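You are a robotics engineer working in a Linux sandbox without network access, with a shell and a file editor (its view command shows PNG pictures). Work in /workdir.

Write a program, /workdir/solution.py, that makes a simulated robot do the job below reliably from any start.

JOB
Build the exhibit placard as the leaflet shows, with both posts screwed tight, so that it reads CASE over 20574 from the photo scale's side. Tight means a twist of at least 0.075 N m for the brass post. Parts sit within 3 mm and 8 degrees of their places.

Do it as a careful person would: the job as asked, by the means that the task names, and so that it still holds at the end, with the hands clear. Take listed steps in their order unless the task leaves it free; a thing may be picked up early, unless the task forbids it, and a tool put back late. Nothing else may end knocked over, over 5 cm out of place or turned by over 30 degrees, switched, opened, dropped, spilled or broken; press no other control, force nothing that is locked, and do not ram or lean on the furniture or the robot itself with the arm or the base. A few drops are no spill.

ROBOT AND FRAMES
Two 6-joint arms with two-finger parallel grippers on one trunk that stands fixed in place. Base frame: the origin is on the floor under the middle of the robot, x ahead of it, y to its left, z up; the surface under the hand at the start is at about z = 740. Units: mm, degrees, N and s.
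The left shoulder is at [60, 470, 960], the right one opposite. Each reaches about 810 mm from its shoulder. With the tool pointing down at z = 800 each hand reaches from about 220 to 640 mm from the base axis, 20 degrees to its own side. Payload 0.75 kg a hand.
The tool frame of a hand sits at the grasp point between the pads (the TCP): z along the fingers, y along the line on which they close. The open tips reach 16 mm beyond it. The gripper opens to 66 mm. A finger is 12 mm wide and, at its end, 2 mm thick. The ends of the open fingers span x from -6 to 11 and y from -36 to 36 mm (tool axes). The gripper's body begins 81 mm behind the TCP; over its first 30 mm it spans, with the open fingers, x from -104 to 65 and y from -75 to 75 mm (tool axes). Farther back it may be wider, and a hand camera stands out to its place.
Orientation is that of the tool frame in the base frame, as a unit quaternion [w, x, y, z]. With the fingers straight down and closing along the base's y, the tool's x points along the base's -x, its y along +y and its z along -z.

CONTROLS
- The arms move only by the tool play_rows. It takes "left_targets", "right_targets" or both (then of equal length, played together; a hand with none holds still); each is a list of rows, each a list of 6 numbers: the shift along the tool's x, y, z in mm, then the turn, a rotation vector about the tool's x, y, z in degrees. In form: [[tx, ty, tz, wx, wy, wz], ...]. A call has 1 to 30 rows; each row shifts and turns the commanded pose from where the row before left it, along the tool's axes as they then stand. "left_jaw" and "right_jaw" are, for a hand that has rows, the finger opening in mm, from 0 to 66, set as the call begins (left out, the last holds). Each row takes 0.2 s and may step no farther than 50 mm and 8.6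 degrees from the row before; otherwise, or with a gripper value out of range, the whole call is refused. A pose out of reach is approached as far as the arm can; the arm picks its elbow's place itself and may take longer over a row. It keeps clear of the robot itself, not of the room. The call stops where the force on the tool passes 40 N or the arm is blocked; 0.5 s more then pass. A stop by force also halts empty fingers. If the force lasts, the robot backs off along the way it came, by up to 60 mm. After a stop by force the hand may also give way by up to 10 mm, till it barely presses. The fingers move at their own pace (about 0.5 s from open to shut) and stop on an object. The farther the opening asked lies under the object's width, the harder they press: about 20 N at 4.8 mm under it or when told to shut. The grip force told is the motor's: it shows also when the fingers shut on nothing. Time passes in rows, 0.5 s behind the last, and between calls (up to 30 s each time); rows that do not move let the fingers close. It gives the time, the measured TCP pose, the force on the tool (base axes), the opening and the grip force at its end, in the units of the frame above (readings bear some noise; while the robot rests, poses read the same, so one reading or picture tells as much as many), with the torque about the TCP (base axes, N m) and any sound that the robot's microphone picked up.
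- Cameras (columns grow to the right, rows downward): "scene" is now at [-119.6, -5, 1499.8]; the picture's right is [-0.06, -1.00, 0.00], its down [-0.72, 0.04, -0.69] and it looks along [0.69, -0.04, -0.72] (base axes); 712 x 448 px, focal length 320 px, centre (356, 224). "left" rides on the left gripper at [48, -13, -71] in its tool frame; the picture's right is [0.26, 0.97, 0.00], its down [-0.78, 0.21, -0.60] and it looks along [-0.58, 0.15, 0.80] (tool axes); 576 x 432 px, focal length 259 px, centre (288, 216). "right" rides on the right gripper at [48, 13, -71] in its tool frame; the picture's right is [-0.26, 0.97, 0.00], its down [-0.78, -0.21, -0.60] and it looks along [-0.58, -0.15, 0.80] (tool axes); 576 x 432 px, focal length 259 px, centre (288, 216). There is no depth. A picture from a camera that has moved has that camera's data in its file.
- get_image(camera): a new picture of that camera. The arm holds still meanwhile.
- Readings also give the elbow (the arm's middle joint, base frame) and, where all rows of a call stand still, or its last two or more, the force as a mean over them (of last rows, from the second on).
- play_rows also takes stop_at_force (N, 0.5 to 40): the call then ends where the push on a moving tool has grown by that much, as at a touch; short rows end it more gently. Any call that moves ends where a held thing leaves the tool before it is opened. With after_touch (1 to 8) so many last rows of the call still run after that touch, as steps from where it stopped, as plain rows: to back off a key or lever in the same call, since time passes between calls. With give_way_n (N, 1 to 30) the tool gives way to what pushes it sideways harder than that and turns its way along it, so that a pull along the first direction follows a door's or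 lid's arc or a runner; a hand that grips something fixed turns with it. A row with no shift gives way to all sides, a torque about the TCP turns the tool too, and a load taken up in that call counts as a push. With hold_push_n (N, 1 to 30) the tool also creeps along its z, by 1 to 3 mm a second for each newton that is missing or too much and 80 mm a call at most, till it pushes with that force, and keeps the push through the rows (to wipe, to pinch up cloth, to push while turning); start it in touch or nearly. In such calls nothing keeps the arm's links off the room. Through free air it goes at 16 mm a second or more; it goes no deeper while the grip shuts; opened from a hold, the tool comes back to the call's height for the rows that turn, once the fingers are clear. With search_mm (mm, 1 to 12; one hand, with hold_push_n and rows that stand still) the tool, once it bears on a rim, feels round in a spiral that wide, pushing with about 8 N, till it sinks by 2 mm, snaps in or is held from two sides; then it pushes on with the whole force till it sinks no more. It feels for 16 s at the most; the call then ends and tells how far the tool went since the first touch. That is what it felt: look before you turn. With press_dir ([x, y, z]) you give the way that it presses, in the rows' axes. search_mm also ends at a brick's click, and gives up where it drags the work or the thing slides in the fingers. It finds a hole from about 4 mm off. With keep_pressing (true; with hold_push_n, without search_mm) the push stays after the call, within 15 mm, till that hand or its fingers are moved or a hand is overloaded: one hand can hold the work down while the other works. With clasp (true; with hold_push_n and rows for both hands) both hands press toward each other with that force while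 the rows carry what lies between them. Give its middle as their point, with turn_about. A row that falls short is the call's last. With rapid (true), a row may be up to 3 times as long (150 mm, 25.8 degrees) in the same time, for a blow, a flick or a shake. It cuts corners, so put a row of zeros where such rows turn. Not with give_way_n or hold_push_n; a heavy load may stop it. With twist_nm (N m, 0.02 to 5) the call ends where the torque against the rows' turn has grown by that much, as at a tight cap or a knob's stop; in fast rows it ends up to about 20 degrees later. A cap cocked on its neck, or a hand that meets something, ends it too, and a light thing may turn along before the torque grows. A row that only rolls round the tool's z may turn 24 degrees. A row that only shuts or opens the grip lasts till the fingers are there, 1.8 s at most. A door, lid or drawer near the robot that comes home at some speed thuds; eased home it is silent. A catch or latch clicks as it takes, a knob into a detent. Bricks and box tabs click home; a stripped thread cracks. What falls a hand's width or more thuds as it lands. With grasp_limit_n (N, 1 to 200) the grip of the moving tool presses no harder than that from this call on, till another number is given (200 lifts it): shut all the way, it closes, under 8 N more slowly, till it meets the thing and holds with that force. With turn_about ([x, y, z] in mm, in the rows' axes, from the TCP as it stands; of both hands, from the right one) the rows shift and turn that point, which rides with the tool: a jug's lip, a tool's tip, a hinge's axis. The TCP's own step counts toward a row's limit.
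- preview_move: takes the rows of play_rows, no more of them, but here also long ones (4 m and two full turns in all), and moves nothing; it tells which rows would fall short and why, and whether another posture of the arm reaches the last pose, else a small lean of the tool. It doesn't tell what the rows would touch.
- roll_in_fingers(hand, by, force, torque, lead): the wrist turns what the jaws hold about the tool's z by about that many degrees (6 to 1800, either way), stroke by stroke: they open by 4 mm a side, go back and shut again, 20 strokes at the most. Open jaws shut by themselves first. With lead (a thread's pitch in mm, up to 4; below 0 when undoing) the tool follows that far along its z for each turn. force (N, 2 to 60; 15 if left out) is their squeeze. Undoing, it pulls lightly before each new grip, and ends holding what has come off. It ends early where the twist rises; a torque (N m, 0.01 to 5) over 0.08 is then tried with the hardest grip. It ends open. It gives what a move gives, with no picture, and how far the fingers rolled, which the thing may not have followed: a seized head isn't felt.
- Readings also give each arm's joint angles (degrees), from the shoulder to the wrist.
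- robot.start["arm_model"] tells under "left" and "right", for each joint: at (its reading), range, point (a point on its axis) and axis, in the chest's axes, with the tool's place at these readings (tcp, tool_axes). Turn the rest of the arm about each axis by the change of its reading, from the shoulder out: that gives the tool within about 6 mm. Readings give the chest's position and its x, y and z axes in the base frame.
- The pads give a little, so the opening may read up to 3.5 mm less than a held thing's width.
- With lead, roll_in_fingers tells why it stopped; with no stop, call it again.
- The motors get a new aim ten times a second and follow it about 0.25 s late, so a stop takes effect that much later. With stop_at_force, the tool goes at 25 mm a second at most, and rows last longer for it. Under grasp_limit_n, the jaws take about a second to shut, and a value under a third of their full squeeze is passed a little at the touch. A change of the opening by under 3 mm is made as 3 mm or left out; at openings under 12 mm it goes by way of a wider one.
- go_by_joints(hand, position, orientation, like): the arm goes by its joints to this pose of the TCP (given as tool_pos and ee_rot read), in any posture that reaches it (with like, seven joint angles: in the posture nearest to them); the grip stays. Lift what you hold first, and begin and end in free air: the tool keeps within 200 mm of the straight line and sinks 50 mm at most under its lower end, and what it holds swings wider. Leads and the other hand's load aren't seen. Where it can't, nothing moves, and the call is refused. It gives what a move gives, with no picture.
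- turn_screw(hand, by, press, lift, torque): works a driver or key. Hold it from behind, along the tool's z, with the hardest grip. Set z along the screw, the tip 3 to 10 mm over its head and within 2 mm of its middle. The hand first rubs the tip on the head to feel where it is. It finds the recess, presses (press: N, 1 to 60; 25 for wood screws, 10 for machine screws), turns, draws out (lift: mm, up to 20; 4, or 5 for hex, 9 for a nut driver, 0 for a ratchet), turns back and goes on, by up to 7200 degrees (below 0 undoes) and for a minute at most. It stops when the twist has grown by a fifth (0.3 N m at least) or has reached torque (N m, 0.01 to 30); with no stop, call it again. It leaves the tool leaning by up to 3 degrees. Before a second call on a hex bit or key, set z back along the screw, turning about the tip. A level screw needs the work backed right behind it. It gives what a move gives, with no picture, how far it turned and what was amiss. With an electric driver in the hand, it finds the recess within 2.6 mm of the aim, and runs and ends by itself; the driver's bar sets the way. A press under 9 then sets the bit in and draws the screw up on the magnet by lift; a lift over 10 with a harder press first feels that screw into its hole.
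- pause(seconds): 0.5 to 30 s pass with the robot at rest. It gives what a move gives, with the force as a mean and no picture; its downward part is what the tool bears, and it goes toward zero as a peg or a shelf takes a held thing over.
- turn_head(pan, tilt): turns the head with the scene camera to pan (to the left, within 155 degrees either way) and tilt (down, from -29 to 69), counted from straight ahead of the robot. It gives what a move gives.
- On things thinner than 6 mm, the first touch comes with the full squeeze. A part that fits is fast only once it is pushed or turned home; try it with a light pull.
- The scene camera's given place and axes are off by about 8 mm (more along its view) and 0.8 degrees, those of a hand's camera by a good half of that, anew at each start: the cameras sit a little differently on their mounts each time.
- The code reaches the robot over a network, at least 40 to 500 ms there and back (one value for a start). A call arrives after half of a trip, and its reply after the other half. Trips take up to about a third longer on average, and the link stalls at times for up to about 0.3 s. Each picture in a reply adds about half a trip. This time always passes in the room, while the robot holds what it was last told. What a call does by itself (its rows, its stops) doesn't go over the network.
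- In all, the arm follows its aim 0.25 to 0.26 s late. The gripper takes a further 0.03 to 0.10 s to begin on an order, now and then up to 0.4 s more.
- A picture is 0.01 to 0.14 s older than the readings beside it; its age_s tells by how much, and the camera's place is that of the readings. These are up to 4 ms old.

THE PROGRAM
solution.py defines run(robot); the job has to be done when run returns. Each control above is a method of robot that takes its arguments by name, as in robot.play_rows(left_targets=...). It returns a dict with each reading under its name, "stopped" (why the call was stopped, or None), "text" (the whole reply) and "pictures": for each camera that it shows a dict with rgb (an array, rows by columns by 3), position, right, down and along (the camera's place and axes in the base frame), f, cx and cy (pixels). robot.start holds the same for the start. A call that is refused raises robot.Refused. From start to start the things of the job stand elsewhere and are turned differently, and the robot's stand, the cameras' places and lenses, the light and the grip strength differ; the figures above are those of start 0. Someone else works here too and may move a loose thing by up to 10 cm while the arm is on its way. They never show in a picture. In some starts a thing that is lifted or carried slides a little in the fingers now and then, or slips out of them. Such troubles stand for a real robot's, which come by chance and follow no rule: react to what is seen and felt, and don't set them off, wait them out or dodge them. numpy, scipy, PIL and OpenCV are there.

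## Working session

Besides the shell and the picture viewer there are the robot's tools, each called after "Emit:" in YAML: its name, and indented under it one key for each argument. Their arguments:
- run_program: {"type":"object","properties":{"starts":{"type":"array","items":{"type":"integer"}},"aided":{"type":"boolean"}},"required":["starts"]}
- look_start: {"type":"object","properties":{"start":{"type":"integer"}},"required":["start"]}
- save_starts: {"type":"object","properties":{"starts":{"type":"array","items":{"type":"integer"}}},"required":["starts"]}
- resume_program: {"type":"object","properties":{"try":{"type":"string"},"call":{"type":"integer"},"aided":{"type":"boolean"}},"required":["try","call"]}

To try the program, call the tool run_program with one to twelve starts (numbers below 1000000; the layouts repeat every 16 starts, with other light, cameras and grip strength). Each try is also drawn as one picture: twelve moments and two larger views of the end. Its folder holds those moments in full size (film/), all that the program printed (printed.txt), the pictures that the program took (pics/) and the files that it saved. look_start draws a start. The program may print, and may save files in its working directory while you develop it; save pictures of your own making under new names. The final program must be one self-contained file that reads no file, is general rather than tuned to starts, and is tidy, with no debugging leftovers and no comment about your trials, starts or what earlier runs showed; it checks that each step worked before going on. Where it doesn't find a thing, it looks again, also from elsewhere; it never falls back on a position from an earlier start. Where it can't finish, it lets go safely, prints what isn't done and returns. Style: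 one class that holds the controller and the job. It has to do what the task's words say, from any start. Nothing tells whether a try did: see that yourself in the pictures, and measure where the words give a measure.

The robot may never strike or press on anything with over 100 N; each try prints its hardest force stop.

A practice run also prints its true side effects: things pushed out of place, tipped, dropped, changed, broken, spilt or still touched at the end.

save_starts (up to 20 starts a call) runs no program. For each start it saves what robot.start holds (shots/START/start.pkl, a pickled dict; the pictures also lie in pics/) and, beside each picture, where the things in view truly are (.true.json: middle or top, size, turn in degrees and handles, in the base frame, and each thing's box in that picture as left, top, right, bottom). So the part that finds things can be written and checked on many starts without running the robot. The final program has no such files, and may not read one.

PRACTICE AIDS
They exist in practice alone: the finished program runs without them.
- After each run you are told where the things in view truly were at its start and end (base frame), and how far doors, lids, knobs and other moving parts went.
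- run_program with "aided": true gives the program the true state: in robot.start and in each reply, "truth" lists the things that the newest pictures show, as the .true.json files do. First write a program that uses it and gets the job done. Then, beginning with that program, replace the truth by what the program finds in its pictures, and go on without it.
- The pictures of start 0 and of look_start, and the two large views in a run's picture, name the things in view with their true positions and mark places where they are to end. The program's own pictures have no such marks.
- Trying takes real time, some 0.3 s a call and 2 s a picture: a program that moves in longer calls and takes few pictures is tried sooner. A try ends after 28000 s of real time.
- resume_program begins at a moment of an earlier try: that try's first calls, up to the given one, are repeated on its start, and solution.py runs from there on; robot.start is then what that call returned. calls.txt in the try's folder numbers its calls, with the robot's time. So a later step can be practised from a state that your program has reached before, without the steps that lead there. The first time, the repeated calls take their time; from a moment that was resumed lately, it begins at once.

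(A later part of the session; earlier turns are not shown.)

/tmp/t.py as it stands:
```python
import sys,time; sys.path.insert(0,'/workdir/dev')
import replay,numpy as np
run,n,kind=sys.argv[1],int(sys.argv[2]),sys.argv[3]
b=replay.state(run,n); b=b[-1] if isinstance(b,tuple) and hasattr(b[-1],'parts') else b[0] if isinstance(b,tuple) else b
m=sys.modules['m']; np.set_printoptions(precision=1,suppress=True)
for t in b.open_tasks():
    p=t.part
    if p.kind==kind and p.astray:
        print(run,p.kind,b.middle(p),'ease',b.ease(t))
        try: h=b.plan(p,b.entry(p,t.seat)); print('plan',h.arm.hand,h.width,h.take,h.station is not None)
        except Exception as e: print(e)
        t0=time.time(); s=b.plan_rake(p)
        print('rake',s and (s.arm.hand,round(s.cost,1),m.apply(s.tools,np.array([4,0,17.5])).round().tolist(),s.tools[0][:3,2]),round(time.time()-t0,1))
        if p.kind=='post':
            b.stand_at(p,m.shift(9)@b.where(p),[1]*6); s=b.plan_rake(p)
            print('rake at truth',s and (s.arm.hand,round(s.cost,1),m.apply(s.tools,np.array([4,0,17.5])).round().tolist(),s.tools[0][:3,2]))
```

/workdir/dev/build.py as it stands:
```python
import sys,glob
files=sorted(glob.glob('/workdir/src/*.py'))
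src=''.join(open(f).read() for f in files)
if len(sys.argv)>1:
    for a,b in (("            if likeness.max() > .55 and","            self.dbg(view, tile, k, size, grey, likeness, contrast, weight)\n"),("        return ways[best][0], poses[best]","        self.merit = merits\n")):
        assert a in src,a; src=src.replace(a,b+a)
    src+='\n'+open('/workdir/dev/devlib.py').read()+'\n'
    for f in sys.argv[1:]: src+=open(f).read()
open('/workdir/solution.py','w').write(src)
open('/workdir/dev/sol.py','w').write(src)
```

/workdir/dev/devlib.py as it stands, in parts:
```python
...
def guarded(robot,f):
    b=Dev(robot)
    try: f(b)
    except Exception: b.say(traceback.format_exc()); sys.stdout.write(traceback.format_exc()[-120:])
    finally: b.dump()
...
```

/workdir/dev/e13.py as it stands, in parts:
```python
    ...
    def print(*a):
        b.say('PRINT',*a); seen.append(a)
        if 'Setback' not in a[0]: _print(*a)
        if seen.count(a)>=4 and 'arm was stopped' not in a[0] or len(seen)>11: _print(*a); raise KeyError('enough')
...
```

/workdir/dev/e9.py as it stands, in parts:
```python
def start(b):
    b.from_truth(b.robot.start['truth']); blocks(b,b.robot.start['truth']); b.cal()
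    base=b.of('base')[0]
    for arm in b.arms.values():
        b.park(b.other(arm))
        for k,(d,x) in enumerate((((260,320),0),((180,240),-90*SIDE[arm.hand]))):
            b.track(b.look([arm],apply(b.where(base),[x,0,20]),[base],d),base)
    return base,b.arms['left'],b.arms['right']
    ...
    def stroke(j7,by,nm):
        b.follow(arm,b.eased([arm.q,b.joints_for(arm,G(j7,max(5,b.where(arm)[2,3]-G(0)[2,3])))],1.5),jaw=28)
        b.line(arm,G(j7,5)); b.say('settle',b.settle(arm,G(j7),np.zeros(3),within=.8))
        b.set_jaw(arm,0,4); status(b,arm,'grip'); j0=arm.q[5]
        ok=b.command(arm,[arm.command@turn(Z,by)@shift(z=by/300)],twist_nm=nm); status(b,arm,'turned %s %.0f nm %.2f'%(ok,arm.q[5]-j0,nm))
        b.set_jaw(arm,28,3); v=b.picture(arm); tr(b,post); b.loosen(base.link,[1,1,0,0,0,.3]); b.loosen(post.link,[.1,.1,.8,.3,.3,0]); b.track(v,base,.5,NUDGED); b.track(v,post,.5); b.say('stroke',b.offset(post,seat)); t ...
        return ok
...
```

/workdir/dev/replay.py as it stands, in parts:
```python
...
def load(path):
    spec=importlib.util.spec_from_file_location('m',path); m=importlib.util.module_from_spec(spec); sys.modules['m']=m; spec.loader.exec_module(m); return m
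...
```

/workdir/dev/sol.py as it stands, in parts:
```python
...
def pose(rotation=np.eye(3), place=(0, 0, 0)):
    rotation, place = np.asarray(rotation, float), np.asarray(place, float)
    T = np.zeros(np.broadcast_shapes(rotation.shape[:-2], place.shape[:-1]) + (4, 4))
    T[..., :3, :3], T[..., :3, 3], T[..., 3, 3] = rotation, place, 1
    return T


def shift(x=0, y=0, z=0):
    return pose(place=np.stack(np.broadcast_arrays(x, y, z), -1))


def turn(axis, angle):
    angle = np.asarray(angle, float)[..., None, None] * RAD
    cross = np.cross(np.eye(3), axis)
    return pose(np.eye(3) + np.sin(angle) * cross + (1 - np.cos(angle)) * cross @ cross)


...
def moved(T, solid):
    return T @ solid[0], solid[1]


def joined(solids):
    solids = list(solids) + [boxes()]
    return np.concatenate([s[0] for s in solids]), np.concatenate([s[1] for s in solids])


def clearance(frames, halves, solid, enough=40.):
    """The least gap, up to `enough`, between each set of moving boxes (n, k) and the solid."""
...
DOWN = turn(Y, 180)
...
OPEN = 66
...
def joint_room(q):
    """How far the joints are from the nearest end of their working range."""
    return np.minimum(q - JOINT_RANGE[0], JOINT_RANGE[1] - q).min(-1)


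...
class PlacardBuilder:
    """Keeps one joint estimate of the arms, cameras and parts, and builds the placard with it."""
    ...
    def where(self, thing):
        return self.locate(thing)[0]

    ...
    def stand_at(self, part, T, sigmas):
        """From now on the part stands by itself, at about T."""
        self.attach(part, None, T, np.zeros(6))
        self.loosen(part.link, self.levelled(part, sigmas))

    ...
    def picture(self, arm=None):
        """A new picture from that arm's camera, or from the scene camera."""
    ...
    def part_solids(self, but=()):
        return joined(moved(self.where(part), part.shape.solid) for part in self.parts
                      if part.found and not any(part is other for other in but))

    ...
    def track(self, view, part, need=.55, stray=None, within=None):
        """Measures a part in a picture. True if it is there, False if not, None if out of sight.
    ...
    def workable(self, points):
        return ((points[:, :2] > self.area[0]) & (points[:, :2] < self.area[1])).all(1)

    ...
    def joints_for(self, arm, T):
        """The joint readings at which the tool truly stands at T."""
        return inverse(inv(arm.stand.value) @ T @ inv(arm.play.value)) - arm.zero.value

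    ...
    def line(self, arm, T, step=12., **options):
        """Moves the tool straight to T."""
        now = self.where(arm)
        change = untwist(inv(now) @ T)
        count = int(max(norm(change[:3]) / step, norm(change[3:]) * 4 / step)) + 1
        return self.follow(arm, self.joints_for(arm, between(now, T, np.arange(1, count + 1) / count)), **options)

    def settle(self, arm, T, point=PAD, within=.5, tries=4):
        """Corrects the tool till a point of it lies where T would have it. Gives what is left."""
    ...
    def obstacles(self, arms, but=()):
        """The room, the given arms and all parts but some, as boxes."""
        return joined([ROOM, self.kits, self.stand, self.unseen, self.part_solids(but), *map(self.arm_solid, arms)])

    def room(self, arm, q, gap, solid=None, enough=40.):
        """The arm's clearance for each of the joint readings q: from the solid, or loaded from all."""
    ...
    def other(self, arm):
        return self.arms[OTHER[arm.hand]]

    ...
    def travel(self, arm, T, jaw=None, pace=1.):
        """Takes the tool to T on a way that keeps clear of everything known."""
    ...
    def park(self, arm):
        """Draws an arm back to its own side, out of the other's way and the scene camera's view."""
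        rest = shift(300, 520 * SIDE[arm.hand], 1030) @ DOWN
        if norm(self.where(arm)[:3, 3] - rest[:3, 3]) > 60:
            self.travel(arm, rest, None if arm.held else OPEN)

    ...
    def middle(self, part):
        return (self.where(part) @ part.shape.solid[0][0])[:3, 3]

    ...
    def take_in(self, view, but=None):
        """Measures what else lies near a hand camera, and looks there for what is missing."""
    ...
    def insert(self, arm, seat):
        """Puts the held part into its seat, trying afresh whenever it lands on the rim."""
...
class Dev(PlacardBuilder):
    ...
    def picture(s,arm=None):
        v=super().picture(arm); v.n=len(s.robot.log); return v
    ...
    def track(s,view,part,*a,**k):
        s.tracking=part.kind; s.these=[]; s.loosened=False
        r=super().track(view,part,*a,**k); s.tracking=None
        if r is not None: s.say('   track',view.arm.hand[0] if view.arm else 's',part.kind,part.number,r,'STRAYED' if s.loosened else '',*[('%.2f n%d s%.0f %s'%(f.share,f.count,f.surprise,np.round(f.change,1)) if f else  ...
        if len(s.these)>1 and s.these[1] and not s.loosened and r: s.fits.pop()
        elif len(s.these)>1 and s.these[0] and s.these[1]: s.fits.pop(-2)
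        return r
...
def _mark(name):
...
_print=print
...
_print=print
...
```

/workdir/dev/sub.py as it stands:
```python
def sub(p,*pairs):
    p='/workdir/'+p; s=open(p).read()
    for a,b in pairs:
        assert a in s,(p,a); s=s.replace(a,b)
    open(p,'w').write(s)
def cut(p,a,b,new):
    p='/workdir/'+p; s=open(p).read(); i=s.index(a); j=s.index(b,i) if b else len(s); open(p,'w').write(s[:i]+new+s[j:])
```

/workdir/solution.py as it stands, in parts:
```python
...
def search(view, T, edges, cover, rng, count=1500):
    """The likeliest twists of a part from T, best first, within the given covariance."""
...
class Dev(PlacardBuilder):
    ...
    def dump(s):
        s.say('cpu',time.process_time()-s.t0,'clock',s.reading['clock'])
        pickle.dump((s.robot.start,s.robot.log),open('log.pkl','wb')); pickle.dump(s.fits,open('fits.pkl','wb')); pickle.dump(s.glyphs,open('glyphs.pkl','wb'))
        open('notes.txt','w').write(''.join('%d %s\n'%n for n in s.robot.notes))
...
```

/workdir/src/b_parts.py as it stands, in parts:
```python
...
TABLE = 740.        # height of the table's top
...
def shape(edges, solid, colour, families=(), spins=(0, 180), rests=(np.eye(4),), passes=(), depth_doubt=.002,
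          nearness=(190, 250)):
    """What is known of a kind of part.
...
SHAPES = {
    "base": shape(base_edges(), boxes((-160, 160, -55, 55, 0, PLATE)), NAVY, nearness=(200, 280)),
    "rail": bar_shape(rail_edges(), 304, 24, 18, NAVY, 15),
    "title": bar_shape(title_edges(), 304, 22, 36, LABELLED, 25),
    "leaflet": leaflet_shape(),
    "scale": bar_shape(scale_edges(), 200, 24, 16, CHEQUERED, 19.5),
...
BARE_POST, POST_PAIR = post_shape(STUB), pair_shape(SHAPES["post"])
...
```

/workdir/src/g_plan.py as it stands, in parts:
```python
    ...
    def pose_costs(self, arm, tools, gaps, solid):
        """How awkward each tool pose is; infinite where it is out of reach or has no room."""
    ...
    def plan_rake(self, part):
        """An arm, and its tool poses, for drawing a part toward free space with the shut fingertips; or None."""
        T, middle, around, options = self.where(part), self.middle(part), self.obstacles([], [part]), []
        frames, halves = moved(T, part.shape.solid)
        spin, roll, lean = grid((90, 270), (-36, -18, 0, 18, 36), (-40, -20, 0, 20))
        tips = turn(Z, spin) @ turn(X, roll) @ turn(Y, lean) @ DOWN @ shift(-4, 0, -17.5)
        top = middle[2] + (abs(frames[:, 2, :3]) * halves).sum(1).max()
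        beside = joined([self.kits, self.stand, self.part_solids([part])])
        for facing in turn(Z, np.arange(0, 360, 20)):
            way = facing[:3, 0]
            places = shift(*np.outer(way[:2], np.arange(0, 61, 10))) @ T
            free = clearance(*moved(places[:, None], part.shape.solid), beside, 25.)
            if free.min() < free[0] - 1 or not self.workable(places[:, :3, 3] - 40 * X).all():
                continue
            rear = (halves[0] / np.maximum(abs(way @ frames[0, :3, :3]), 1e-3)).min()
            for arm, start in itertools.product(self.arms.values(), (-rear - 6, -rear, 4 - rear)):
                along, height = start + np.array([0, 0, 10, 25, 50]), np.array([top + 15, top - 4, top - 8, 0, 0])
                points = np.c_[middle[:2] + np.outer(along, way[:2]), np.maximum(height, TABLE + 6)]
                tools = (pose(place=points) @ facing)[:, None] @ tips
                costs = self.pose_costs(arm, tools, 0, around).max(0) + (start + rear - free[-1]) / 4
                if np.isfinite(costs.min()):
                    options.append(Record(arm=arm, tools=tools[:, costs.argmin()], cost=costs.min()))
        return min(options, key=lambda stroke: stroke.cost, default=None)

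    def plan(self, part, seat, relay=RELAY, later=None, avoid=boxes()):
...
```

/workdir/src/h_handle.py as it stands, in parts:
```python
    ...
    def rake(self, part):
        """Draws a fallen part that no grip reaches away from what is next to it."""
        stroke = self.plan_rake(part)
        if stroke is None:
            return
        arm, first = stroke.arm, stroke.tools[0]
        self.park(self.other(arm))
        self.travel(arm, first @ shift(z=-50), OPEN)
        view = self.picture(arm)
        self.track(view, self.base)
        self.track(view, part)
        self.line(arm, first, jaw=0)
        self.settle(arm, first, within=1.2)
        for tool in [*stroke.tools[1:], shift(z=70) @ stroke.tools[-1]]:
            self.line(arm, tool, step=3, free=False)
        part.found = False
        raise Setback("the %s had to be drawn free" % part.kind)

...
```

```bash
cd /workdir && python3 - <<'E'
import sys; sys.path.insert(0,'dev')
from sub import sub,cut
cut('src/g_plan.py','        for facing in turn(Z, np.arange(0, 360, 20)):','        return min(options, key=lambda stroke','''        for facing in turn(Z, np.arange(0, 360, 20)):
            way, steps = facing[:3, 0], np.arange(0, 61, 5)
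            places = shift(*np.outer(way[:2], steps)) @ T
            free = clearance(*moved(places[:, None], part.shape.solid), beside, 25.)
            free = free[np.logical_and.accumulate((free > free[0] - 1) & self.workable(places[:, :3, 3] - 40 * X))]
            if not len(free) or free.max() < free[0] + 5:
                continue
            rear = (halves[0] / np.maximum(abs(way @ frames[0, :3, :3]), 1e-3)).min()
            for arm, behind in itertools.product(self.arms.values(), (6, 2, -2)):
                along = np.array([-behind, -behind, 0, steps[free.argmax()]]) - rear
                points = np.c_[middle[:2] + np.outer(along, way[:2]), np.maximum(top + [15, -4, -7, -20], TABLE + 6)]
                tools = (pose(place=points) @ facing)[:, None] @ tips
                costs = self.pose_costs(arm, tools, 0, around).max(0) - (behind + free.max()) / 4
                if np.isfinite(costs.min()):
                    options.append(Record(arm=arm, tools=tools[:, costs.argmin()], cost=costs.min()))
''')
sub('src/g_plan.py',("np.maximum(top + [15, -4, -7, -20], TABLE + 6)","heights"),
("""        beside = joined(""","""        heights = np.maximum(top + np.array([15, -4, -7, -20]), TABLE + 6)
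        beside = joined("""))
sub('src/h_handle.py',("""        arm, first = stroke.arm, stroke.tools[0]
        self.park(self.other(arm))
        self.travel(arm, first @ shift(z=-50), OPEN)
        view = self.picture(arm)
        self.track(view, self.base)
        self.track(view, part)
        self.line(arm, first, jaw=0)
        self.settle(arm, first, within=1.2)
        for tool in [*stroke.tools[1:], shift(z=70) @ stroke.tools[-1]]:
""","""        arm, was = stroke.arm, self.middle(part)
        self.park(self.other(arm))
        self.travel(arm, stroke.tools[0] @ shift(z=-40), OPEN)
        self.take_in(self.picture(arm))
        first, *tools = shift(*self.middle(part) - was) @ stroke.tools
        self.line(arm, first, jaw=0)
        self.settle(arm, first, within=1.2)
        for tool in [*tools, tools[-1] @ shift(z=-60)]:
"""))
s=open('/tmp/t.py').read().replace("print(run,p.kind,b.middle(p),","print(run,p.kind,b.middle(p),'base',b.middle(b.base),").replace("b.stand_at(p,m.shift(9)@b.where(p),[1]*6);","b.stand_at(p,m.shift(b.middle(b.base)[0]-65-b.middle(p)[0])@b.where(p),[1]*6); print(b.middle(p));")
open('/tmp/t.py','w').write(s)
E
python3 dev/build.py dev/e12.py dev/e13.py; OMP_NUM_THREADS=1 python3 /tmp/t.py 029_start130 264 post | cut -c1-300;  OMP_NUM_THREADS=1 python3 /tmp/t.py 029_start131 564 number | cut -c1-300
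```

```text
029_start130 post [371.4  13.  747.8] base [437.1  61.2 752.1] ease 30.48513167787201
no grip on the post can be reached
rake None 0.2
[372.1  13.  747.8]
rake at truth None
029_start131 number [356.8  28.3 754.2] base [438.3 -24.3 752.2] ease 6.33901382351557
plan left 50 4.127161521187733 True
rake None 0.0
```

```bash
cd /workdir && python3 - <<'E'
import sys; sys.path.insert(0,'dev')
from sub import sub,cut
sub('src/g_plan.py',("""                costs = self.pose_costs(arm, tools, 0, around).max(0) - (behind + free.max()) / 4
                if np.isfinite(costs.min()):
                    options.append(Record(arm=arm, tools=tools[:, costs.argmin()], cost=costs.min()))
""","""                costs = self.pose_costs(arm, tools, 0, around)
                # The fingers may lean one way to get behind the part, and another at the stroke's end.
                costs = costs[:3].max(0)[:, None] + costs[3] + swings
                first, last = np.unravel_index(costs.argmin(), costs.shape)
                if np.isfinite(costs.min()):
                    options.append(Record(arm=arm, tools=tools[range(4), [first, first, first, last]],
                                          cost=costs.min() - (behind + free.max()) / 3))
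"""),("""        top = middle[2]""","""        swings = np.where(spin[:, None] == spin, np.hypot(roll[:, None] - roll, lean[:, None] - lean) / 20, np.inf)
        top = middle[2]"""))
E
python3 dev/build.py dev/e12.py dev/e13.py; OMP_NUM_THREADS=1 python3 /tmp/t.py 029_start130 264 post | cut -c1-300; cat >> /tmp/t.py <<'E'
        if len(sys.argv)>4:
            arm=b.arms['left']; around=b.obstacles([],[p]); c=b.middle(p)
            for arm in b.arms.values():
              for roll in (-54,-36,-18,0,18,36,54):
                T=m.shift(c[0]+4,c[1],752)@m.turn(m.Z,np.array([90,270]))@m.turn(m.X,roll)@m.DOWN@m.shift(-4,0,-17.5); q=b.joints_for(arm,T)
                print(arm.hand,roll,m.joint_room(q),b.room(arm,q,0,around))
E
OMP_NUM_THREADS=1 python3 /tmp/t.py 029_start130 264 post v | tail -14
```

```text
029_start130 post [371.4  13.  747.8] base [437.1  61.2 752.1] ease 30.48513167787201
no grip on the post can be reached
rake None 0.2
[372.1  13.  747.8]
rake at truth None
left -54 [ 15.6 -18.4] [ -1.6 -10.1]
left -36 [ -5.3 -18.4] [ 0.6 -1.3]
left -18 [ 5.1 -6.8] [-1.  -6.4]
left 0 [12.4 11. ] [-2.9 -2.9]
left 18 [-2.4 17.5] [-6.4 -1. ]
left 36 [-18.4  18.5] [0.3 0.6]
left 54 [-18.6  14.5] [-10.5  -1.6]
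right -54 [ 10.4 -18.3] [ -1.6 -28.9]
right -36 [ 14.1 -18.2] [ 0.6 -6.9]
right -18 [ 12.6 -18.2] [-1.  -7.8]
right 0 [4.6 6.8] [-2.9 -2.9]
right 18 [-18.2   0.5] [-0.5 -1. ]
right 36 [-18.2  -3.8] [-3.7  0.6]
right 54 [-18.3  11.6] [-28.4  -1.6]
```

```bash
cd /workdir && python3 - <<'E'
import sys; sys.path.insert(0,'dev')
from sub import sub,cut
sub('src/g_plan.py',("""        beside = joined([self.kits, self.stand, self.part_solids([part])])
""","""        beside, grazed = joined([self.kits, self.stand, self.part_solids([part])]), (around[0], around[1] - 2.5)
"""),("costs = self.pose_costs(arm, tools, 0, around)\n                # The","costs = self.pose_costs(arm, tools, 0, grazed)\n                # The"))
E
python3 dev/build.py dev/e12.py dev/e13.py; OMP_NUM_THREADS=1 python3 /tmp/t.py 029_start130 264 post | cut -c1-300; sed -n '/def plan_rake/,/def plan(/p' src/g_plan.py; cat dev/devlib.py | sed -n 1,200p | grep -n "def " 
```

```text
029_start130 post [371.4  13.  747.8] base [437.1  61.2 752.1] ease 30.48513167787201
no grip on the post can be reached
rake ('right', np.float64(-3.3), [[375.0, 13.0, 771.0], [375.0, 13.0, 752.0], [377.0, 13.0, 749.0], [357.0, 13.0, 746.0]], array([ 0.6, -0. , -0.8])) 0.2
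[372.1  13.  747.8]
rake at truth ('left', np.float64(-2.8), [[376.0, 13.0, 771.0], [376.0, 13.0, 752.0], [378.0, 13.0, 749.0], [358.0, 13.0, 746.0]], array([ 0.6, -0. , -0.8]))
    def plan_rake(self, part):
        """An arm, and its tool poses, for drawing a part toward free space with the shut fingertips; or None."""
        T, middle, around, options = self.where(part), self.middle(part), self.obstacles([], [part]), []
        frames, halves = moved(T, part.shape.solid)
        spin, roll, lean = grid((90, 270), (-36, -18, 0, 18, 36), (-40, -20, 0, 20))
        tips = turn(Z, spin) @ turn(X, roll) @ turn(Y, lean) @ DOWN @ shift(-4, 0, -17.5)
        swings = np.where(spin[:, None] == spin, np.hypot(roll[:, None] - roll, lean[:, None] - lean) / 20, np.inf)
        top = middle[2] + (abs(frames[:, 2, :3]) * halves).sum(1).max()
        heights = np.maximum(top + np.array([15, -4, -7, -20]), TABLE + 6)
        beside, grazed = joined([self.kits, self.stand, self.part_solids([part])]), (around[0], around[1] - 2.5)
        for facing in turn(Z, np.arange(0, 360, 20)):
            way, steps = facing[:3, 0], np.arange(0, 61, 5)
            places = shift(*np.outer(way[:2], steps)) @ T
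            free = clearance(*moved(places[:, None], part.shape.solid), beside, 25.)
            free = free[np.logical_and.accumulate((free > free[0] - 1) & self.workable(places[:, :3, 3] - 40 * X))]
            if not len(free) or free.max() < free[0] + 5:
                continue
            rear = (halves[0] / np.maximum(abs(way @ frames[0, :3, :3]), 1e-3)).min()
            for arm, behind in itertools.product(self.arms.values(), (6, 2, -2)):
                along = np.array([-behind, -behind, 0, steps[free.argmax()]]) - rear
                points = np.c_[middle[:2] + np.outer(along, way[:2]), heights]
                tools = (pose(place=points) @ facing)[:, None] @ tips
                costs = self.pose_costs(arm, tools, 0, grazed)
                # The fingers may lean one way to get behind the part, and another at the stroke's end.
                costs = costs[:3].max(0)[:, None] + costs[3] + swings
                first, last = np.unravel_index(costs.argmin(), costs.shape)
                if np.isfinite(costs.min()):
                    options.append(Record(arm=arm, tools=tools[range(4), [first, first, first, last]],
                                          cost=costs.min() - (behind + free.max()) / 3))
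        return min(options, key=lambda stroke: stroke.cost, default=None)

    def plan(self, part, seat, relay=RELAY, later=None, avoid=boxes()):
6:    def __init__(s,robot): s.robot=robot; s.start=robot.start; s.Refused=robot.Refused; s.log=[]; s.notes=[]; s.n=0
7:    def __getattr__(s,name):
9:        def g(**a):
19:    def __init__(s,robot):
22:    def say(s,*a): s.robot.notes.append((len(s.robot.log),' '.join(str(np.round(x,2)) if isinstance(x,(float,np.ndarray,np.floating)) else str(x) for x in a)))
23:    def picture(s,arm=None):
25:    def match(s,view,T,edges,cover):
29:    def track(s,view,part,*a,**k):
36:    def loosen(s,*a,**k): s.loosened=True; super().loosen(*a,**k)
37:    def dump(s):
41:    def dbg(s,view,tile,k,size,grey,likeness,contrast,weight): s.glyphs.append((getattr(view,'n',0),tile.number,k,size,grey,likeness,contrast,weight))
42:    def from_truth(s,truth,sig=(1,1,.2,.1,.1,1)):
48:    def of(s,kind): return [p for p in s.parts if p.kind==kind]
49:    def adopt(s,view,part,T,tumbled):
51:    def plan(s,part,seat,*a,**k):
53:    def check(s,truth):
63:def guarded(robot,f):
68:def status(b,arm,tag):
71:def truth(b,name,near):
74:def tr(b,part):
78:def _peck(s,arm,seat,aim):
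80:def _lower(s,arm,seat,*a,**k):
```

```bash
cd /workdir && python3 - <<'E'
import sys; sys.path.insert(0,'dev')
from sub import sub
sub('src/g_plan.py',("np.array([-behind, -behind, 0, steps[free.argmax()]]) - rear","np.array([-behind, -behind, 2 - behind, steps[free.argmax()]]) - rear"))
E
python3 dev/build.py dev/e12.py dev/e13.py; OMP_NUM_THREADS=1 python3 /tmp/t.py 029_start130 264 post | cut -c1-220; awk 'length>120 {print FILENAME": "FNR": "length}' src/*.py; cp -r src src_030
```

```text
029_start130 post [371.4  13.  747.8] base [437.1  61.2 752.1] ease 30.48513167787201
no grip on the post can be reached
rake ('right', np.float64(-4.9), [[375.0, 13.0, 771.0], [375.0, 13.0, 752.0], [373.0, 13.0, 749.0], [357.0, 13.0, 746.0]], array([ 0.3,  0. , -1. ])) 0.2
[372.1  13.  747.8]
rake at truth ('right', np.float64(-4.5), [[376.0, 13.0, 771.0], [376.0, 13.0, 752.0], [374.0, 13.0, 749.0], [358.0, 13.0, 746.0]], array([ 0.3,  0. , -1. ]))
```

Emit:
run_program:
  starts: [130,131,95]
  aided: true

```text
start 130: the program ran to its end; ended at 2052 s after 917 calls; force stops 0; side effects: none; picture: runs/030_start130/film.png
truly, at the start (base frame, mm): placard base middle [445.0, 65.0, 754.0], turned -91.0 degrees; number tile middle [594.0, 108.0, 765.0], turned -163.0 degrees; number tile middle [601.0, 478.0, 765.0], turned -16.0 degrees; number tile middle [276.0, 171.0, 765.0], turned 44.0 degrees; number tile middle [495.0, 511.0, 765.0], turned -161.0 degrees; number tile middle [606.0, 24.0, 765.0], turned -68.0 degrees; letter tile middle [638.0, 213.0, 765.0], turned -166.0 degrees; letter tile middle [289.0, 380.0, 765.0], turned 108.0 degrees; letter tile middle [293.0, 253.0, 765.0], turned 137.0 degrees; letter tile middle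 [573.0, 283.0, 765.0], turned 133.0 degrees; letter rail middle [350.0, 91.0, 749.0], turned -88.0 degrees; title bar middle [574.0, -262.0, 758.0], turned -96.0 degrees; photo scale middle [329.0, -257.0, 748.0], turned -59.0 degrees; brass post middle [484.0, -211.0, 812.0], turned -76.0 degrees; brass post middle [498.0, -269.0, 812.0], turned -76.0 degrees; post block middle [493.0, -241.0, 758.0], turned -76.0 degrees
truly, at the end (base frame, mm): placard base middle [445.0, 65.0, 754.0], turned -92.0 degrees; number tile middle [468.0, 160.0, 777.0], turned -92.0 degrees; number tile middle [466.0, 112.0, 777.0], turned -91.0 degrees; number tile middle [464.0, 65.0, 777.0], turned -91.0 degrees; number tile middle [464.0, 16.0, 777.0], turned -91.0 degrees; number tile middle [462.0, -32.0, 777.0], turned -92.0 degrees; letter tile middle [468.0, 137.0, 837.0], turned -91.0 degrees; letter tile middle [466.0, 88.0, 837.0], turned -92.0 degrees; letter tile middle [464.0, 40.0, 837.0], turned -91.0 degrees; letter tile middle [464.0, -8.0, 837.0], turned -91.0 degrees; letter rail middle [465.0, 64.0, 815.0], turned -91.0 degrees; title bar middle [464.0, 65.0, 884.0], turned -92.0 degrees; photo scale middle [415.0, 67.0, 772.0], turned -91.0 degrees; brass post middle [468.0, 203.0, 822.0], turned -106.0 degrees; brass post middle [461.0, -73.0, 822.0], turned -92.0 degrees; powder jar middle [365.0, -505.0, 763.0], turned -90.0 degrees
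The placard is built.

start 131: the program ran to its end; ended at 2574 s after 1079 calls; force stops 0; side effects: none; picture: runs/030_start131/film.png
truly, at the start (base frame, mm): placard base middle [439.0, -28.0, 754.0], turned -89.0 degrees; number tile middle [305.0, 178.0, 765.0], turned -119.0 degrees; number tile middle [397.0, 407.0, 765.0], turned -119.0 degrees; number tile middle [636.0, -131.0, 765.0], turned -71.0 degrees; number tile middle [671.0, 202.0, 765.0], turned 141.0 degrees; number tile middle [633.0, 85.0, 765.0], turned 160.0 degrees; letter tile middle [534.0, -103.0, 765.0], turned 107.0 degrees; letter tile middle [318.0, 333.0, 765.0], turned -24.0 degrees; letter tile middle [589.0, 288.0, 765.0], turned 141.0 degrees; letter tile middle [579.0, 211.0, 765.0], turned 158.0 degrees; letter rail middle [310.0, -50.0, 749.0], turned -104.0 degrees; title bar middle [581.0, -40.0, 758.0], turned 89.0 degrees; photo scale middle [462.0, -386.0, 748.0], turned 109.0 degrees; brass post middle [602.0, -285.0, 812.0], turned -64.0 degrees; brass post middle [628.0, -339.0, 812.0], turned -64.0 degrees; tile block middle [450.0, 265.0, 748.0], turned -90.0 degrees
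truly, at the end (base frame, mm): placard base middle [437.0, -28.0, 754.0], turned -90.0 degrees; number tile middle [457.0, 69.0, 777.0], turned -90.0 degrees; number tile middle [458.0, 20.0, 777.0], turned -90.0 degrees; number tile middle [458.0, -27.0, 777.0], turned -90.0 degrees; number tile middle [457.0, -77.0, 777.0], turned -90.0 degrees; number tile middle [458.0, -123.0, 777.0], turned -90.0 degrees; letter tile middle [458.0, 45.0, 837.0], turned -90.0 degrees; letter tile middle [458.0, -4.0, 837.0], turned -90.0 degrees; letter tile middle [458.0, -50.0, 837.0], turned -90.0 degrees; letter tile middle [458.0, -99.0, 837.0], turned -90.0 degrees; letter rail middle [458.0, -27.0, 815.0], turned -90.0 degrees; title bar middle [457.0, -29.0, 884.0], turned 90.0 degrees; photo scale middle [407.0, -29.0, 772.0], turned 90.0 degrees; brass post middle [457.0, 110.0, 822.0], turned 50.0 degrees; brass post middle [458.0, -166.0, 822.0], turned -63.0 degrees; powder jar middle [365.0, -605.0, 763.0], turned -90.0 degrees
The placard is built.

start 95: the program ran to its end; ended at 2171 s after 1112 calls; force stops 0; side effects: none; picture: runs/030_start95/film.png
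truly, at the start (base frame, mm): placard base middle [459.0, -105.0, 754.0], turned -95.0 degrees; number tile middle [529.0, 93.0, 765.0], turned 23.0 degrees; number tile middle [330.0, 250.0, 765.0], turned -163.0 degrees; number tile middle [473.0, 359.0, 765.0], turned -118.0 degrees; number tile middle [294.0, 157.0, 765.0], turned -121.0 degrees; number tile middle [512.0, 157.0, 772.0], turned -90.0 degrees; letter tile middle [376.0, 418.0, 765.0], turned 74.0 degrees; letter tile middle [263.0, 230.0, 765.0], turned 88.0 degrees; letter tile middle [683.0, 209.0, 765.0], turned -167.0 degrees; letter tile middle [571.0, 337.0, 765.0], turned -7.0 degrees; letter rail middle [339.0, -91.0, 749.0], turned -84.0 degrees; title bar middle [582.0, -96.0, 758.0], turned 91.0 degrees; photo scale middle [377.0, -441.0, 748.0], turned -3.0 degrees; brass post middle [527.0, -317.0, 812.0], turned -102.0 degrees; brass post middle [515.0, -375.0, 812.0], turned -102.0 degrees; tile block middle [450.0, 215.0, 748.0], turned -90.0 degrees
truly, at the end (base frame, mm): placard base middle [459.0, -101.0, 754.0], turned -94.0 degrees; number tile middle [486.0, -6.0, 777.0], turned -94.0 degrees; number tile middle [482.0, -54.0, 777.0], turned -94.0 degrees; number tile middle [478.0, -103.0, 777.0], turned -94.0 degrees; number tile middle [475.0, -151.0, 777.0], turned -94.0 degrees; number tile middle [471.0, -198.0, 777.0], turned -94.0 degrees; letter tile middle [485.0, -32.0, 837.0], turned -95.0 degrees; letter tile middle [481.0, -79.0, 837.0], turned -94.0 degrees; letter tile middle [478.0, -127.0, 837.0], turned -94.0 degrees; letter tile middle [474.0, -175.0, 837.0], turned -94.0 degrees; letter rail middle [479.0, -103.0, 815.0], turned -94.0 degrees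; title bar middle [479.0, -102.0, 884.0], turned 86.0 degrees; photo scale middle [429.0, -99.0, 772.0], turned 86.0 degrees; brass post middle [488.0, 35.0, 822.0], turned 176.0 degrees; brass post middle [469.0, -241.0, 822.0], turned 11.0 degrees; swab carton middle [395.0, 590.0, 750.0], turned -6.0 degrees
The placard is built.
```

```bash
cd /workdir && for r in 030_start130 030_start131 030_start95; do echo == $r; grep -E "DROP |FOUND|PRINT|SCREWED" runs/$r/notes.txt | cut -c1-130; done; python3 dev/build.py; python3 - <<'E'
import ast,re
src=open('/workdir/solution.py').read(); t=ast.parse(src)
names=[n.name for n in ast.walk(t) if isinstance(n,(ast.FunctionDef,ast.ClassDef))]+[x.id for n in t.body if isinstance(n,ast.Assign) for g in n.targets for x in ast.walk(g) if isinstance(x,ast.Name)]
print('unused',[n for n in names if len(re.findall(r'\b%s\b'%n,src))<2])
print('classes',[n.name for n in ast.walk(t) if isinstance(n,ast.ClassDef)])
print([l.strip() for l in src.splitlines() if re.search(r'\bopen\(|truth|pickle|dbg|imwrite|print\(|trial|\bstart \d',l)])
print(len(src.splitlines()),max(map(len,src.splitlines())))
E
```

```text
== 030_start130
201 SCREWED 1424.0 0.240
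345 SCREWED 1432.0 0.200
521 DROP rail 1 [337.  91. 789.]
523 PRINT Setback: the rail has slipped out.
537 FOUND rail True [338.  90. 749.] 92 0 truth [348.0, 94.0, 749.0] -88.0 0
741 DROP title 2 [ 561. -271.  789.]
743 PRINT Setback: the title has slipped out.
755 FOUND title True [ 560. -268.  758.] 85 0 truth [571.0, -263.0, 758.0] -94.0 0
838 DROP scale 4 [370. -38. 818.]
840 PRINT Setback: the right arm was stopped on its way (out of reach).
853 FOUND scale True [313. -47. 748.] 99 180 truth [321.0, -42.0, 748.0] -82.0 180
917 PRINT The placard is built.
== 030_start131
206 SCREWED 1432.0 0.110
405 SCREWED 1664.0 0.200
520 DROP number 16 [622.  87. 967.]
522 PRINT Setback: the left arm was stopped on its way (out of reach).
582 FOUND number True [572. 219. 753.] 79 88 truth [568.0, 214.0, 753.0] 79.0 89
886 DROP letter 9 [589. 253. 807.]
888 PRINT Setback: the letter has slipped out.
904 FOUND letter True [584. 251. 746.] 163 90 truth [580.0, 246.0, 746.0] 163.0 90
962 DROP title 2 [584. -37. 812.]
964 PRINT Setback: the title has slipped out.
979 FOUND title True [605. -39. 758.] 98 0 truth [601.0, -42.0, 758.0] 98.0 0
1079 PRINT The placard is built.
== 030_start95
184 SCREWED 1432.0 0.130
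430 SCREWED 1392.0 0.200
533 DROP number 15 [518. 152. 830.]
535 PRINT Setback: the left arm was stopped on its way (out of reach).
559 FOUND number True [571. 300. 746.] -12 90 truth [561.0, 304.0, 746.0] -12.0 90
831 DROP letter 8 [275. 228. 813.]
833 PRINT Setback: the letter has slipped out.
854 FOUND letter True [275. 227. 765.] 89 0 truth [267.0, 230.0, 765.0] 89.0 0
1057 DROP scale 4 [ 419. -347.  932.]
1059 PRINT Setback: the right arm was stopped on its way (out of reach).
1071 FOUND scale True [ 405. -338.  748.] -148 0 truth [399.0, -332.0, 748.0] 32.0 0
1112 PRINT The placard is built.
unused ['run', '__init__']
classes ['PlacardBuilder']
['print("The %s hand isn\'t clear: %s." % (arm.hand, trouble))', 'print("Setback: %s." % trouble)', 'print("Not done: %s." % "; ".join(amiss) if amiss else "The placard is built.")']
2183 120
```

```bash
cd /workdir && sed -n '5,21p;63,67p' dev/devlib.py | cut -c1-260; cp /tmp/state_029_start130_264.pkl dev/st130.pkl; cp /tmp/state_029_start131_564.pkl dev/st131.pkl; sed -n 262,266p runs/029_start130/calls.txt; sed -n 562,566p runs/029_start131/calls.txt; cat > dev/e15.py <<'E'
# goes on from a saved state of an earlier try
import pickle
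def run(robot):
    global print
    k=min((130,131),key=lambda k:abs(pickle.load(open('/workdir/dev/st%d.pkl'%k,'rb'))['reading']['clock']-robot.start.get('clock',0)))
    st=pickle.load(open('/workdir/dev/st%d.pkl'%k,'rb'))
    def init(s,r):
        s.__dict__.update(st); s.robot=r; s.fits=[]; s.glyphs=[]; s.these=[]; s.lastfit=None; s.troubles=Setback,ValueError,r.Refused
        for p in s.parts: p.shape=BARE_POST if p.shape=='BARE' else SHAPES[p.kind]
    PlacardBuilder.__init__=init; _print('state',k)
    guarded(robot,exp)
_mark('rake')
E
```

```text
class Logged:
    def __init__(s,robot): s.robot=robot; s.start=robot.start; s.Refused=robot.Refused; s.log=[]; s.notes=[]; s.n=0
    def __getattr__(s,name):
        f=getattr(s.robot,name)
        def g(**a):
            try: r=f(**a)
            except s.Refused as e: s.log.append((name,a,{'refused':str(e)})); s.notes.append((len(s.log),'REFUSED %s %s'%(name,e))); raise
            s.log.append((name,a,r))
            if 'text' in r and name!='get_image':
                extra=[l for l in r['text'].split('\n') if l.strip() and not any(l.startswith(k) for k in ('stops so far','clock','left_','right_','chest','head','truth','left joints','right joints'))]
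                if extra: s.notes.append((len(s.log),'   <%s> '%name+' | '.join(extra)[:400]))
            return r
        return g
class Dev(PlacardBuilder):
    def __init__(s,robot):
        super().__init__(Logged(robot)); s.fits=[]; s.these=[]; s.lastfit=None; s.t0=time.process_time(); s.glyphs=[]
        for i,p in enumerate(s.parts): p.number=i
def guarded(robot,f):
    b=Dev(robot)
    try: f(b)
    except Exception: b.say(traceback.format_exc()); sys.stdout.write(traceback.format_exc()[-120:])
    finally: b.dump()
262 755.3 s play_rows
263 760.9 s play_rows
264 761.3 s get_image
265 770.9 s play_rows
266 775.6 s play_rows
562 1452.8 s get_image
563 1459.1 s play_rows
564 1459.5 s get_image
565 1465.1 s play_rows
566 1468.9 s play_rows
```

```bash
cd /workdir && python3 dev/build.py dev/e12.py dev/e15.py && python3 -c "import ast;ast.parse(open('solution.py').read())"
```

```text
(no output)
```

Emit:
resume_program:
  try: "029_start130"
  call: 264
  aided: true

```text
start 130: the program crashed; ended at 762 s after 0 calls; force stops 0; side effects: none; picture: runs/031_start130/film.png
truly, at the start (base frame, mm): placard base middle [445.0, 65.0, 754.0], turned -91.0 degrees; number tile middle [594.0, 108.0, 765.0], turned -163.0 degrees; number tile middle [601.0, 478.0, 765.0], turned -16.0 degrees; number tile middle [276.0, 171.0, 765.0], turned 44.0 degrees; number tile middle [495.0, 511.0, 765.0], turned -161.0 degrees; number tile middle [606.0, 24.0, 765.0], turned -68.0 degrees; letter tile middle [638.0, 213.0, 765.0], turned -166.0 degrees; letter tile middle [289.0, 380.0, 765.0], turned 108.0 degrees; letter tile middle [293.0, 253.0, 765.0], turned 137.0 degrees; letter tile middle [573.0, 283.0, 765.0], turned 133.0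 degrees; letter rail middle [350.0, 91.0, 749.0], turned -88.0 degrees; title bar middle [574.0, -262.0, 758.0], turned -96.0 degrees; photo scale middle [329.0, -257.0, 748.0], turned -59.0 degrees; brass post middle [484.0, -211.0, 812.0], turned -76.0 degrees; brass post middle [498.0, -269.0, 812.0], turned -76.0 degrees; post block middle [493.0, -241.0, 758.0], turned -76.0 degrees
truly, at the end (base frame, mm): placard base middle [445.0, 65.0, 754.0], turned -91.0 degrees; number tile middle [594.0, 108.0, 765.0], turned -163.0 degrees; number tile middle [601.0, 478.0, 765.0], turned -16.0 degrees; number tile middle [276.0, 171.0, 765.0], turned 44.0 degrees; number tile middle [495.0, 511.0, 765.0], turned -161.0 degrees; number tile middle [606.0, 24.0, 765.0], turned -68.0 degrees; letter tile middle [289.0, 380.0, 765.0], turned 108.0 degrees; letter tile middle [293.0, 253.0, 765.0], turned 137.0 degrees; letter tile middle [573.0, 283.0, 765.0], turned 133.0 degrees; letter rail middle [323.0, 92.0, 749.0], turned -97.0 degrees; title bar middle [574.0, -262.0, 758.0], turned -96.0 degrees; photo scale middle [329.0, -257.0, 748.0], turned -59.0 degrees; brass post middle [380.0, 20.0, 748.0], turned 177.0 degrees; brass post middle [461.0, -73.0, 822.0], turned -104.0 degrees; tile block middle [450.0, 365.0, 748.0], turned -90.0 degrees; powder jar middle [365.0, -505.0, 763.0], turned -90.0 degrees
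Traceback (most recent call last):
  File "solution.py", line 2307, in run
    k=min((130,131),key=lambda k:abs(pickle.load(open('/workdir/dev/st%d.pkl'%k,'rb'))['reading']['clock']-robot.start.get('clock',0)))
  File "solution.py", line 2307, in <lambda>
    k=min((130,131),key=lambda k:abs(pickle.load(open('/workdir/dev/st%d.pkl'%k,'rb'))['reading']['clock']-robot.start.get('clock',0)))
                                     ~~~~~~~~~~~^^^^^^^^^^^^^^^^^^^^^^^^^^^^^^^^^^^^^^
ModuleNotFoundError: No module named 'replay'
```

Emit:
resume_program:
  try: "029_start131"
  call: 564
  aided: true

```text
start 131: the program crashed; ended at 1460 s after 0 calls; force stops 0; side effects: none; picture: runs/032_start131/film.png
truly, at the start (base frame, mm): placard base middle [439.0, -28.0, 754.0], turned -89.0 degrees; number tile middle [305.0, 178.0, 765.0], turned -119.0 degrees; number tile middle [397.0, 407.0, 765.0], turned -119.0 degrees; number tile middle [636.0, -131.0, 765.0], turned -71.0 degrees; number tile middle [671.0, 202.0, 765.0], turned 141.0 degrees; number tile middle [633.0, 85.0, 765.0], turned 160.0 degrees; letter tile middle [534.0, -103.0, 765.0], turned 107.0 degrees; letter tile middle [318.0, 333.0, 765.0], turned -24.0 degrees; letter tile middle [589.0, 288.0, 765.0], turned 141.0 degrees; letter tile middle [579.0, 211.0, 765.0], turned 158.0 degrees; letter rail middle [310.0, -50.0, 749.0], turned -104.0 degrees; title bar middle [581.0, -40.0, 758.0], turned 89.0 degrees; photo scale middle [462.0, -386.0, 748.0], turned 109.0 degrees; brass post middle [602.0, -285.0, 812.0], turned -64.0 degrees; brass post middle [628.0, -339.0, 812.0], turned -64.0 degrees; tile block middle [450.0, 265.0, 748.0], turned -90.0 degrees
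truly, at the end (base frame, mm): placard base middle [439.0, -27.0, 754.0], turned -90.0 degrees; number tile middle [358.0, 25.0, 754.0], turned -13.0 degrees; number tile middle [459.0, 21.0, 777.0], turned -90.0 degrees; number tile middle [458.0, -27.0, 777.0], turned -90.0 degrees; number tile middle [459.0, -75.0, 777.0], turned -89.0 degrees; number tile middle [460.0, -123.0, 777.0], turned -89.0 degrees; letter tile middle [534.0, -103.0, 765.0], turned 107.0 degrees; letter tile middle [589.0, 288.0, 765.0], turned 141.0 degrees; letter tile middle [579.0, 211.0, 765.0], turned 158.0 degrees; letter rail middle [307.0, -50.0, 749.0], turned -103.0 degrees; title bar middle [581.0, -40.0, 758.0], turned 89.0 degrees; photo scale middle [462.0, -386.0, 748.0], turned 109.0 degrees; brass post middle [458.0, 111.0, 822.0], turned 23.0 degrees; brass post middle [460.0, -165.0, 822.0], turned -57.0 degrees; powder jar middle [365.0, -605.0, 763.0], turned -90.0 degrees; tile block middle [450.0, 265.0, 748.0], turned -90.0 degrees
Traceback (most recent call last):
  File "solution.py", line 2307, in run
    k=min((130,131),key=lambda k:abs(pickle.load(open('/workdir/dev/st%d.pkl'%k,'rb'))['reading']['clock']-robot.start.get('clock',0)))
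  File "solution.py", line 2307, in <lambda>
    k=min((130,131),key=lambda k:abs(pickle.load(open('/workdir/dev/st%d.pkl'%k,'rb'))['reading']['clock']-robot.start.get('clock',0)))
                                     ~~~~~~~~~~~^^^^^^^^^^^^^^^^^^^^^^^^^^^^^^^^^^^^^^
ModuleNotFoundError: No module named 'replay'
```

```bash
cd /workdir && python3 - <<'E'
import sys,pickle; sys.path.insert(0,'dev'); import replay
for k,f in ((130,'/tmp/state_029_start130_264.pkl'),(131,'/tmp/state_029_start131_564.pkl')):
    st=pickle.load(open(f,'rb')); st.pop('troubles'); pickle.dump(st,open('dev/st%d.pkl'%k,'wb'))
E
cd /tmp && python3 -c "
import pickle
for k in (130,131): st=pickle.load(open('/workdir/dev/st%d.pkl'%k,'rb')); print(st['reading']['clock'],list(st))"; cd /workdir; python3 dev/build.py dev/e12.py dev/e15.py; tail -3 solution.py
```

```text
760.9 ['reading', 'rng', 'cover', 'links', 'arms', 'stand', 'unseen', 'kits', 'area', 'upset', 'scene', 'parts', 'base', 't0', 'drops', 'loosened', 'merit', 'tracking', 'hov', 'armed', 'dropped']
1459.1 ['reading', 'rng', 'cover', 'links', 'arms', 'stand', 'unseen', 'kits', 'area', 'upset', 'scene', 'parts', 'base', 't0', 'drops', 'loosened', 'merit', 'tracking', 'hov', 'armed', 'dropped']
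    PlacardBuilder.__init__=init; _print('state',k)
    guarded(robot,exp)
_mark('rake')
```

Emit:
resume_program:
  try: "029_start130"
  call: 264
  aided: true

```text
start 130: the program ran to its end; ended at 1086 s after 85 calls; force stops 0; side effects: none; picture: runs/033_start130/film.png
truly, at the start (base frame, mm): placard base middle [445.0, 65.0, 754.0], turned -91.0 degrees; number tile middle [594.0, 108.0, 765.0], turned -163.0 degrees; number tile middle [601.0, 478.0, 765.0], turned -16.0 degrees; number tile middle [276.0, 171.0, 765.0], turned 44.0 degrees; number tile middle [495.0, 511.0, 765.0], turned -161.0 degrees; number tile middle [606.0, 24.0, 765.0], turned -68.0 degrees; letter tile middle [638.0, 213.0, 765.0], turned -166.0 degrees; letter tile middle [289.0, 380.0, 765.0], turned 108.0 degrees; letter tile middle [293.0, 253.0, 765.0], turned 137.0 degrees; letter tile middle [573.0, 283.0, 765.0], turned 133.0 degrees; letter rail middle [350.0, 91.0, 749.0], turned -88.0 degrees; title bar middle [574.0, -262.0, 758.0], turned -96.0 degrees; photo scale middle [329.0, -257.0, 748.0], turned -59.0 degrees; brass post middle [484.0, -211.0, 812.0], turned -76.0 degrees; brass post middle [498.0, -269.0, 812.0], turned -76.0 degrees; post block middle [493.0, -241.0, 758.0], turned -76.0 degrees
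truly, at the end (base frame, mm): placard base middle [445.0, 65.0, 754.0], turned -91.0 degrees; number tile middle [594.0, 108.0, 765.0], turned -163.0 degrees; number tile middle [601.0, 478.0, 765.0], turned -16.0 degrees; number tile middle [276.0, 171.0, 765.0], turned 44.0 degrees; number tile middle [495.0, 511.0, 765.0], turned -161.0 degrees; number tile middle [606.0, 24.0, 765.0], turned -68.0 degrees; letter tile middle [638.0, 213.0, 765.0], turned -166.0 degrees; letter tile middle [289.0, 380.0, 765.0], turned 108.0 degrees; letter tile middle [293.0, 253.0, 765.0], turned 137.0 degrees; letter tile middle [573.0, 283.0, 765.0], turned 133.0 degrees; letter rail middle [323.0, 92.0, 749.0], turned -97.0 degrees; title bar middle [574.0, -262.0, 758.0], turned -96.0 degrees; photo scale middle [329.0, -257.0, 748.0], turned -59.0 degrees; brass post middle [380.0, 20.0, 748.0], turned 177.0 degrees; brass post middle [461.0, -73.0, 822.0], turned -104.0 degrees; post block middle [492.0, -240.0, 758.0], turned -75.0 degrees
state 130
Setback: the post is not where it was.
n(seen)>7: raise KeyError('enough')
                                        ^^^^^^^^^^^^^^^^^^^^^^^^
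KeyError: 'enough'
```

```bash
cd /workdir && grep -v "^[0-9]* *<" runs/033_start130/notes.txt | cut -c1-150 | head -48
```

```text
0 >> survey t=761
3    track s base 0 True  0.98 n523 s1 [ 0.2  0.1 -0.1 -0.4 -0.   0.1]
3    track s rail 1 True  0.95 n322 s0 [-0.1 -0.   0.  -0.  -0.   0. ]
3    track s title 2 True  0.99 n344 s0 [ 0.1  0.4 -0.7  0.1  0.   0.1]
3    track s leaflet 3 True  0.81 n148 s1 [ 0.1 -1.2  1.4 -0.   0.1  0. ]
3    track s scale 4 True  1.00 n271 s0 [-0.3 -0.6 -0.6 -0.1 -0.   0. ]
3    track s block 5 True  0.80 n242 s0 [-0.  -0.1 -0.3  0.2  0.1  0. ]
3    track s post 7 True  0.91 n106 s1 [-9.1  6.3  0.4 -1.1 -1.4 -0. ]
3    track s letter 8 True  0.78 n70 s0 [-0.6 -2.  -2.  -0.1  0.  -0. ]
3    track s letter 9 True  0.83 n75 s0 [ 0.9 -1.3 -1.7  0.   0.  -0.2]
3    track s letter 10 True  0.81 n73 s0 [-0.4 -1.1 -1.5 -0.   0.   0. ]
3    track s letter 11 True  0.99 n89 s1 [-0.3 -0.5 -0.5 -0.1  0.  -0.2]
3    track s number 12 True  0.99 n89 s0 [-0.2  0.5  1.2  0.   0.1  0.1]
3    track s number 13 True  0.98 n88 s0 [-0.6 -0.3 -0.7 -0.1  0.   0. ]
3    track s number 14 True  1.00 n90 s0 [-0.1 -0.  -0.1 -0.1 -0.  -0. ]
3    track s number 15 True  0.96 n86 s0 [ 0.  -0.9  1.   0.1  0.  -0. ]
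3    track s number 16 True  0.96 n86 s0 [ 0.6  0.6 -1.   0.1  0.   0. ]
5    track r post 7 False  0.58 n68 s2 [ 1.9 -0.8  1.4 -0.5 -1.3 -0.1] 0.65 n76 s0 [-3.3 -1.8  0.2 -1.3  0.4 -0.1]
5    track r post 7 True  0.72 n81 s5 [  0.7  -4.2 -33.4   2.2   0.    0. ]
5 ADOPT r post 7 True [369. -36. 736.] 168 7 TUMBLED [0.74 0.8  0.87] share 0.72
7    track r post 7 True  0.62 n70 s12 [-3.6 -0.1 14.8 -5.2  1.5 -7.7]
9    track r post 7 False  0.48 n53 s3 [-0.3 -1.1 -0.7 -9.1  0.2 -3. ]
9    track r post 7 False  0.69 n81 s1 [ 2.7 -1.8  0.4 -1.6  0.7 -0. ]
9 ADOPT r post 7 False [369. -51. 749.] -92 91  [0.52 0.81 0.85] share 0.69
11    track r rail 1 True  0.88 n299 s0 [-0.3 -0.1  0.4 -0.1  0.   0.1] 0.88 n299 s0 [-0.3 -0.1  0.4 -0.1  0.   0.1]
11    track r post 7 True  0.73 n82 s8 [  1.3   2.9 -44.1  -3.5   4.3  -0.9]
11 ADOPT r post 7 True [373. -42. 743.] 43 28 TUMBLED [0.2  0.76 0.83] share 0.73
13    track r post 7 True  0.76 n79 s7 [ 1.   4.4 -5.3  2.8  1.  -7. ]
15    track r post 7 True  0.73 n80 s22 [  4.2  -1.2 -18.1  -3.2  -0.6   7. ] 0.70 n75 s5 [-3.3 -7.6 -3.6 -1.7 -0.7  6.7]
15    track r rail 1 True  0.99 n135 s3 [ 1.1  1.9  0.6  0.2 -0.1 -0. ]
17    track r post 7 True  0.72 n76 s13 [ 0.3 -3.2 -8.2  1.7 -4.8  1.1] 0.72 n74 s4 [-0.1 -4.5 -8.4  4.7 -8.6  2. ]
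17    track r rail 1 True  0.99 n97 s15 [ 2.3  1.2 -0.5 -0.  -0.2 -0.1]
20    track r rail 1 True  0.96 n296 s1 [ 0.7 -0.4  0.4  0.1 -0.1 -0.1]
20    track r base 0 True  0.81 n132 s1 [-0.1  0.1 -0.2  0.1  0.   0. ]
20    track r post 7 False  -
20    track r number 12 False  0.58 n47 s0 [-0.   0.8 -0.3  0.1 -0.   0. ]
24    track l rail 1 True  1.00 n331 s0 [-0.6 -0.3  0.  -0.1  0.1 -0. ]
24    track l base 0 True  0.87 n329 s2 [ 0.1  0.2 -0.2 -0.3  0.  -0. ]
24    track l post 7 False  -
24    track l number 12 True  1.00 n90 s2 [-0.7  0.3  1.   0.  -0.   0.2]
27    track l rail 1 True  1.00 n319 s0 [-0.4  0.4  0.1  0.1  0.1  0. ]
27    track l base 0 True  0.89 n173 s4 [-0.1 -0.   1.1  0.4  0.1 -0. ]
27    track l post 7 False  -
27    track l letter 10 True  0.98 n88 s6 [ 2.5  0.6 -3.4  0.2  0.1 -0. ]
27    track l number 12 True  0.81 n73 s0 [ 0.1 -0.3  0.5  0.   0.   0. ]
27 TILES [(8, 'E', '0.34'), (9, 'A', '0.69'), (10, 'S', '1.06'), (11, 'C', '0.41'), (12, '5', '1.29'), (13, '7', '0.61'), (14, '2', '0.51'), (15, '4',
27 >> put ('post', 7) t=851
27 PLAN post 7 right w 11 pad [  0.   0. 118.] lean -50 off 0 take 1.6 give inf station [372.  35. 914.] 12 0
```

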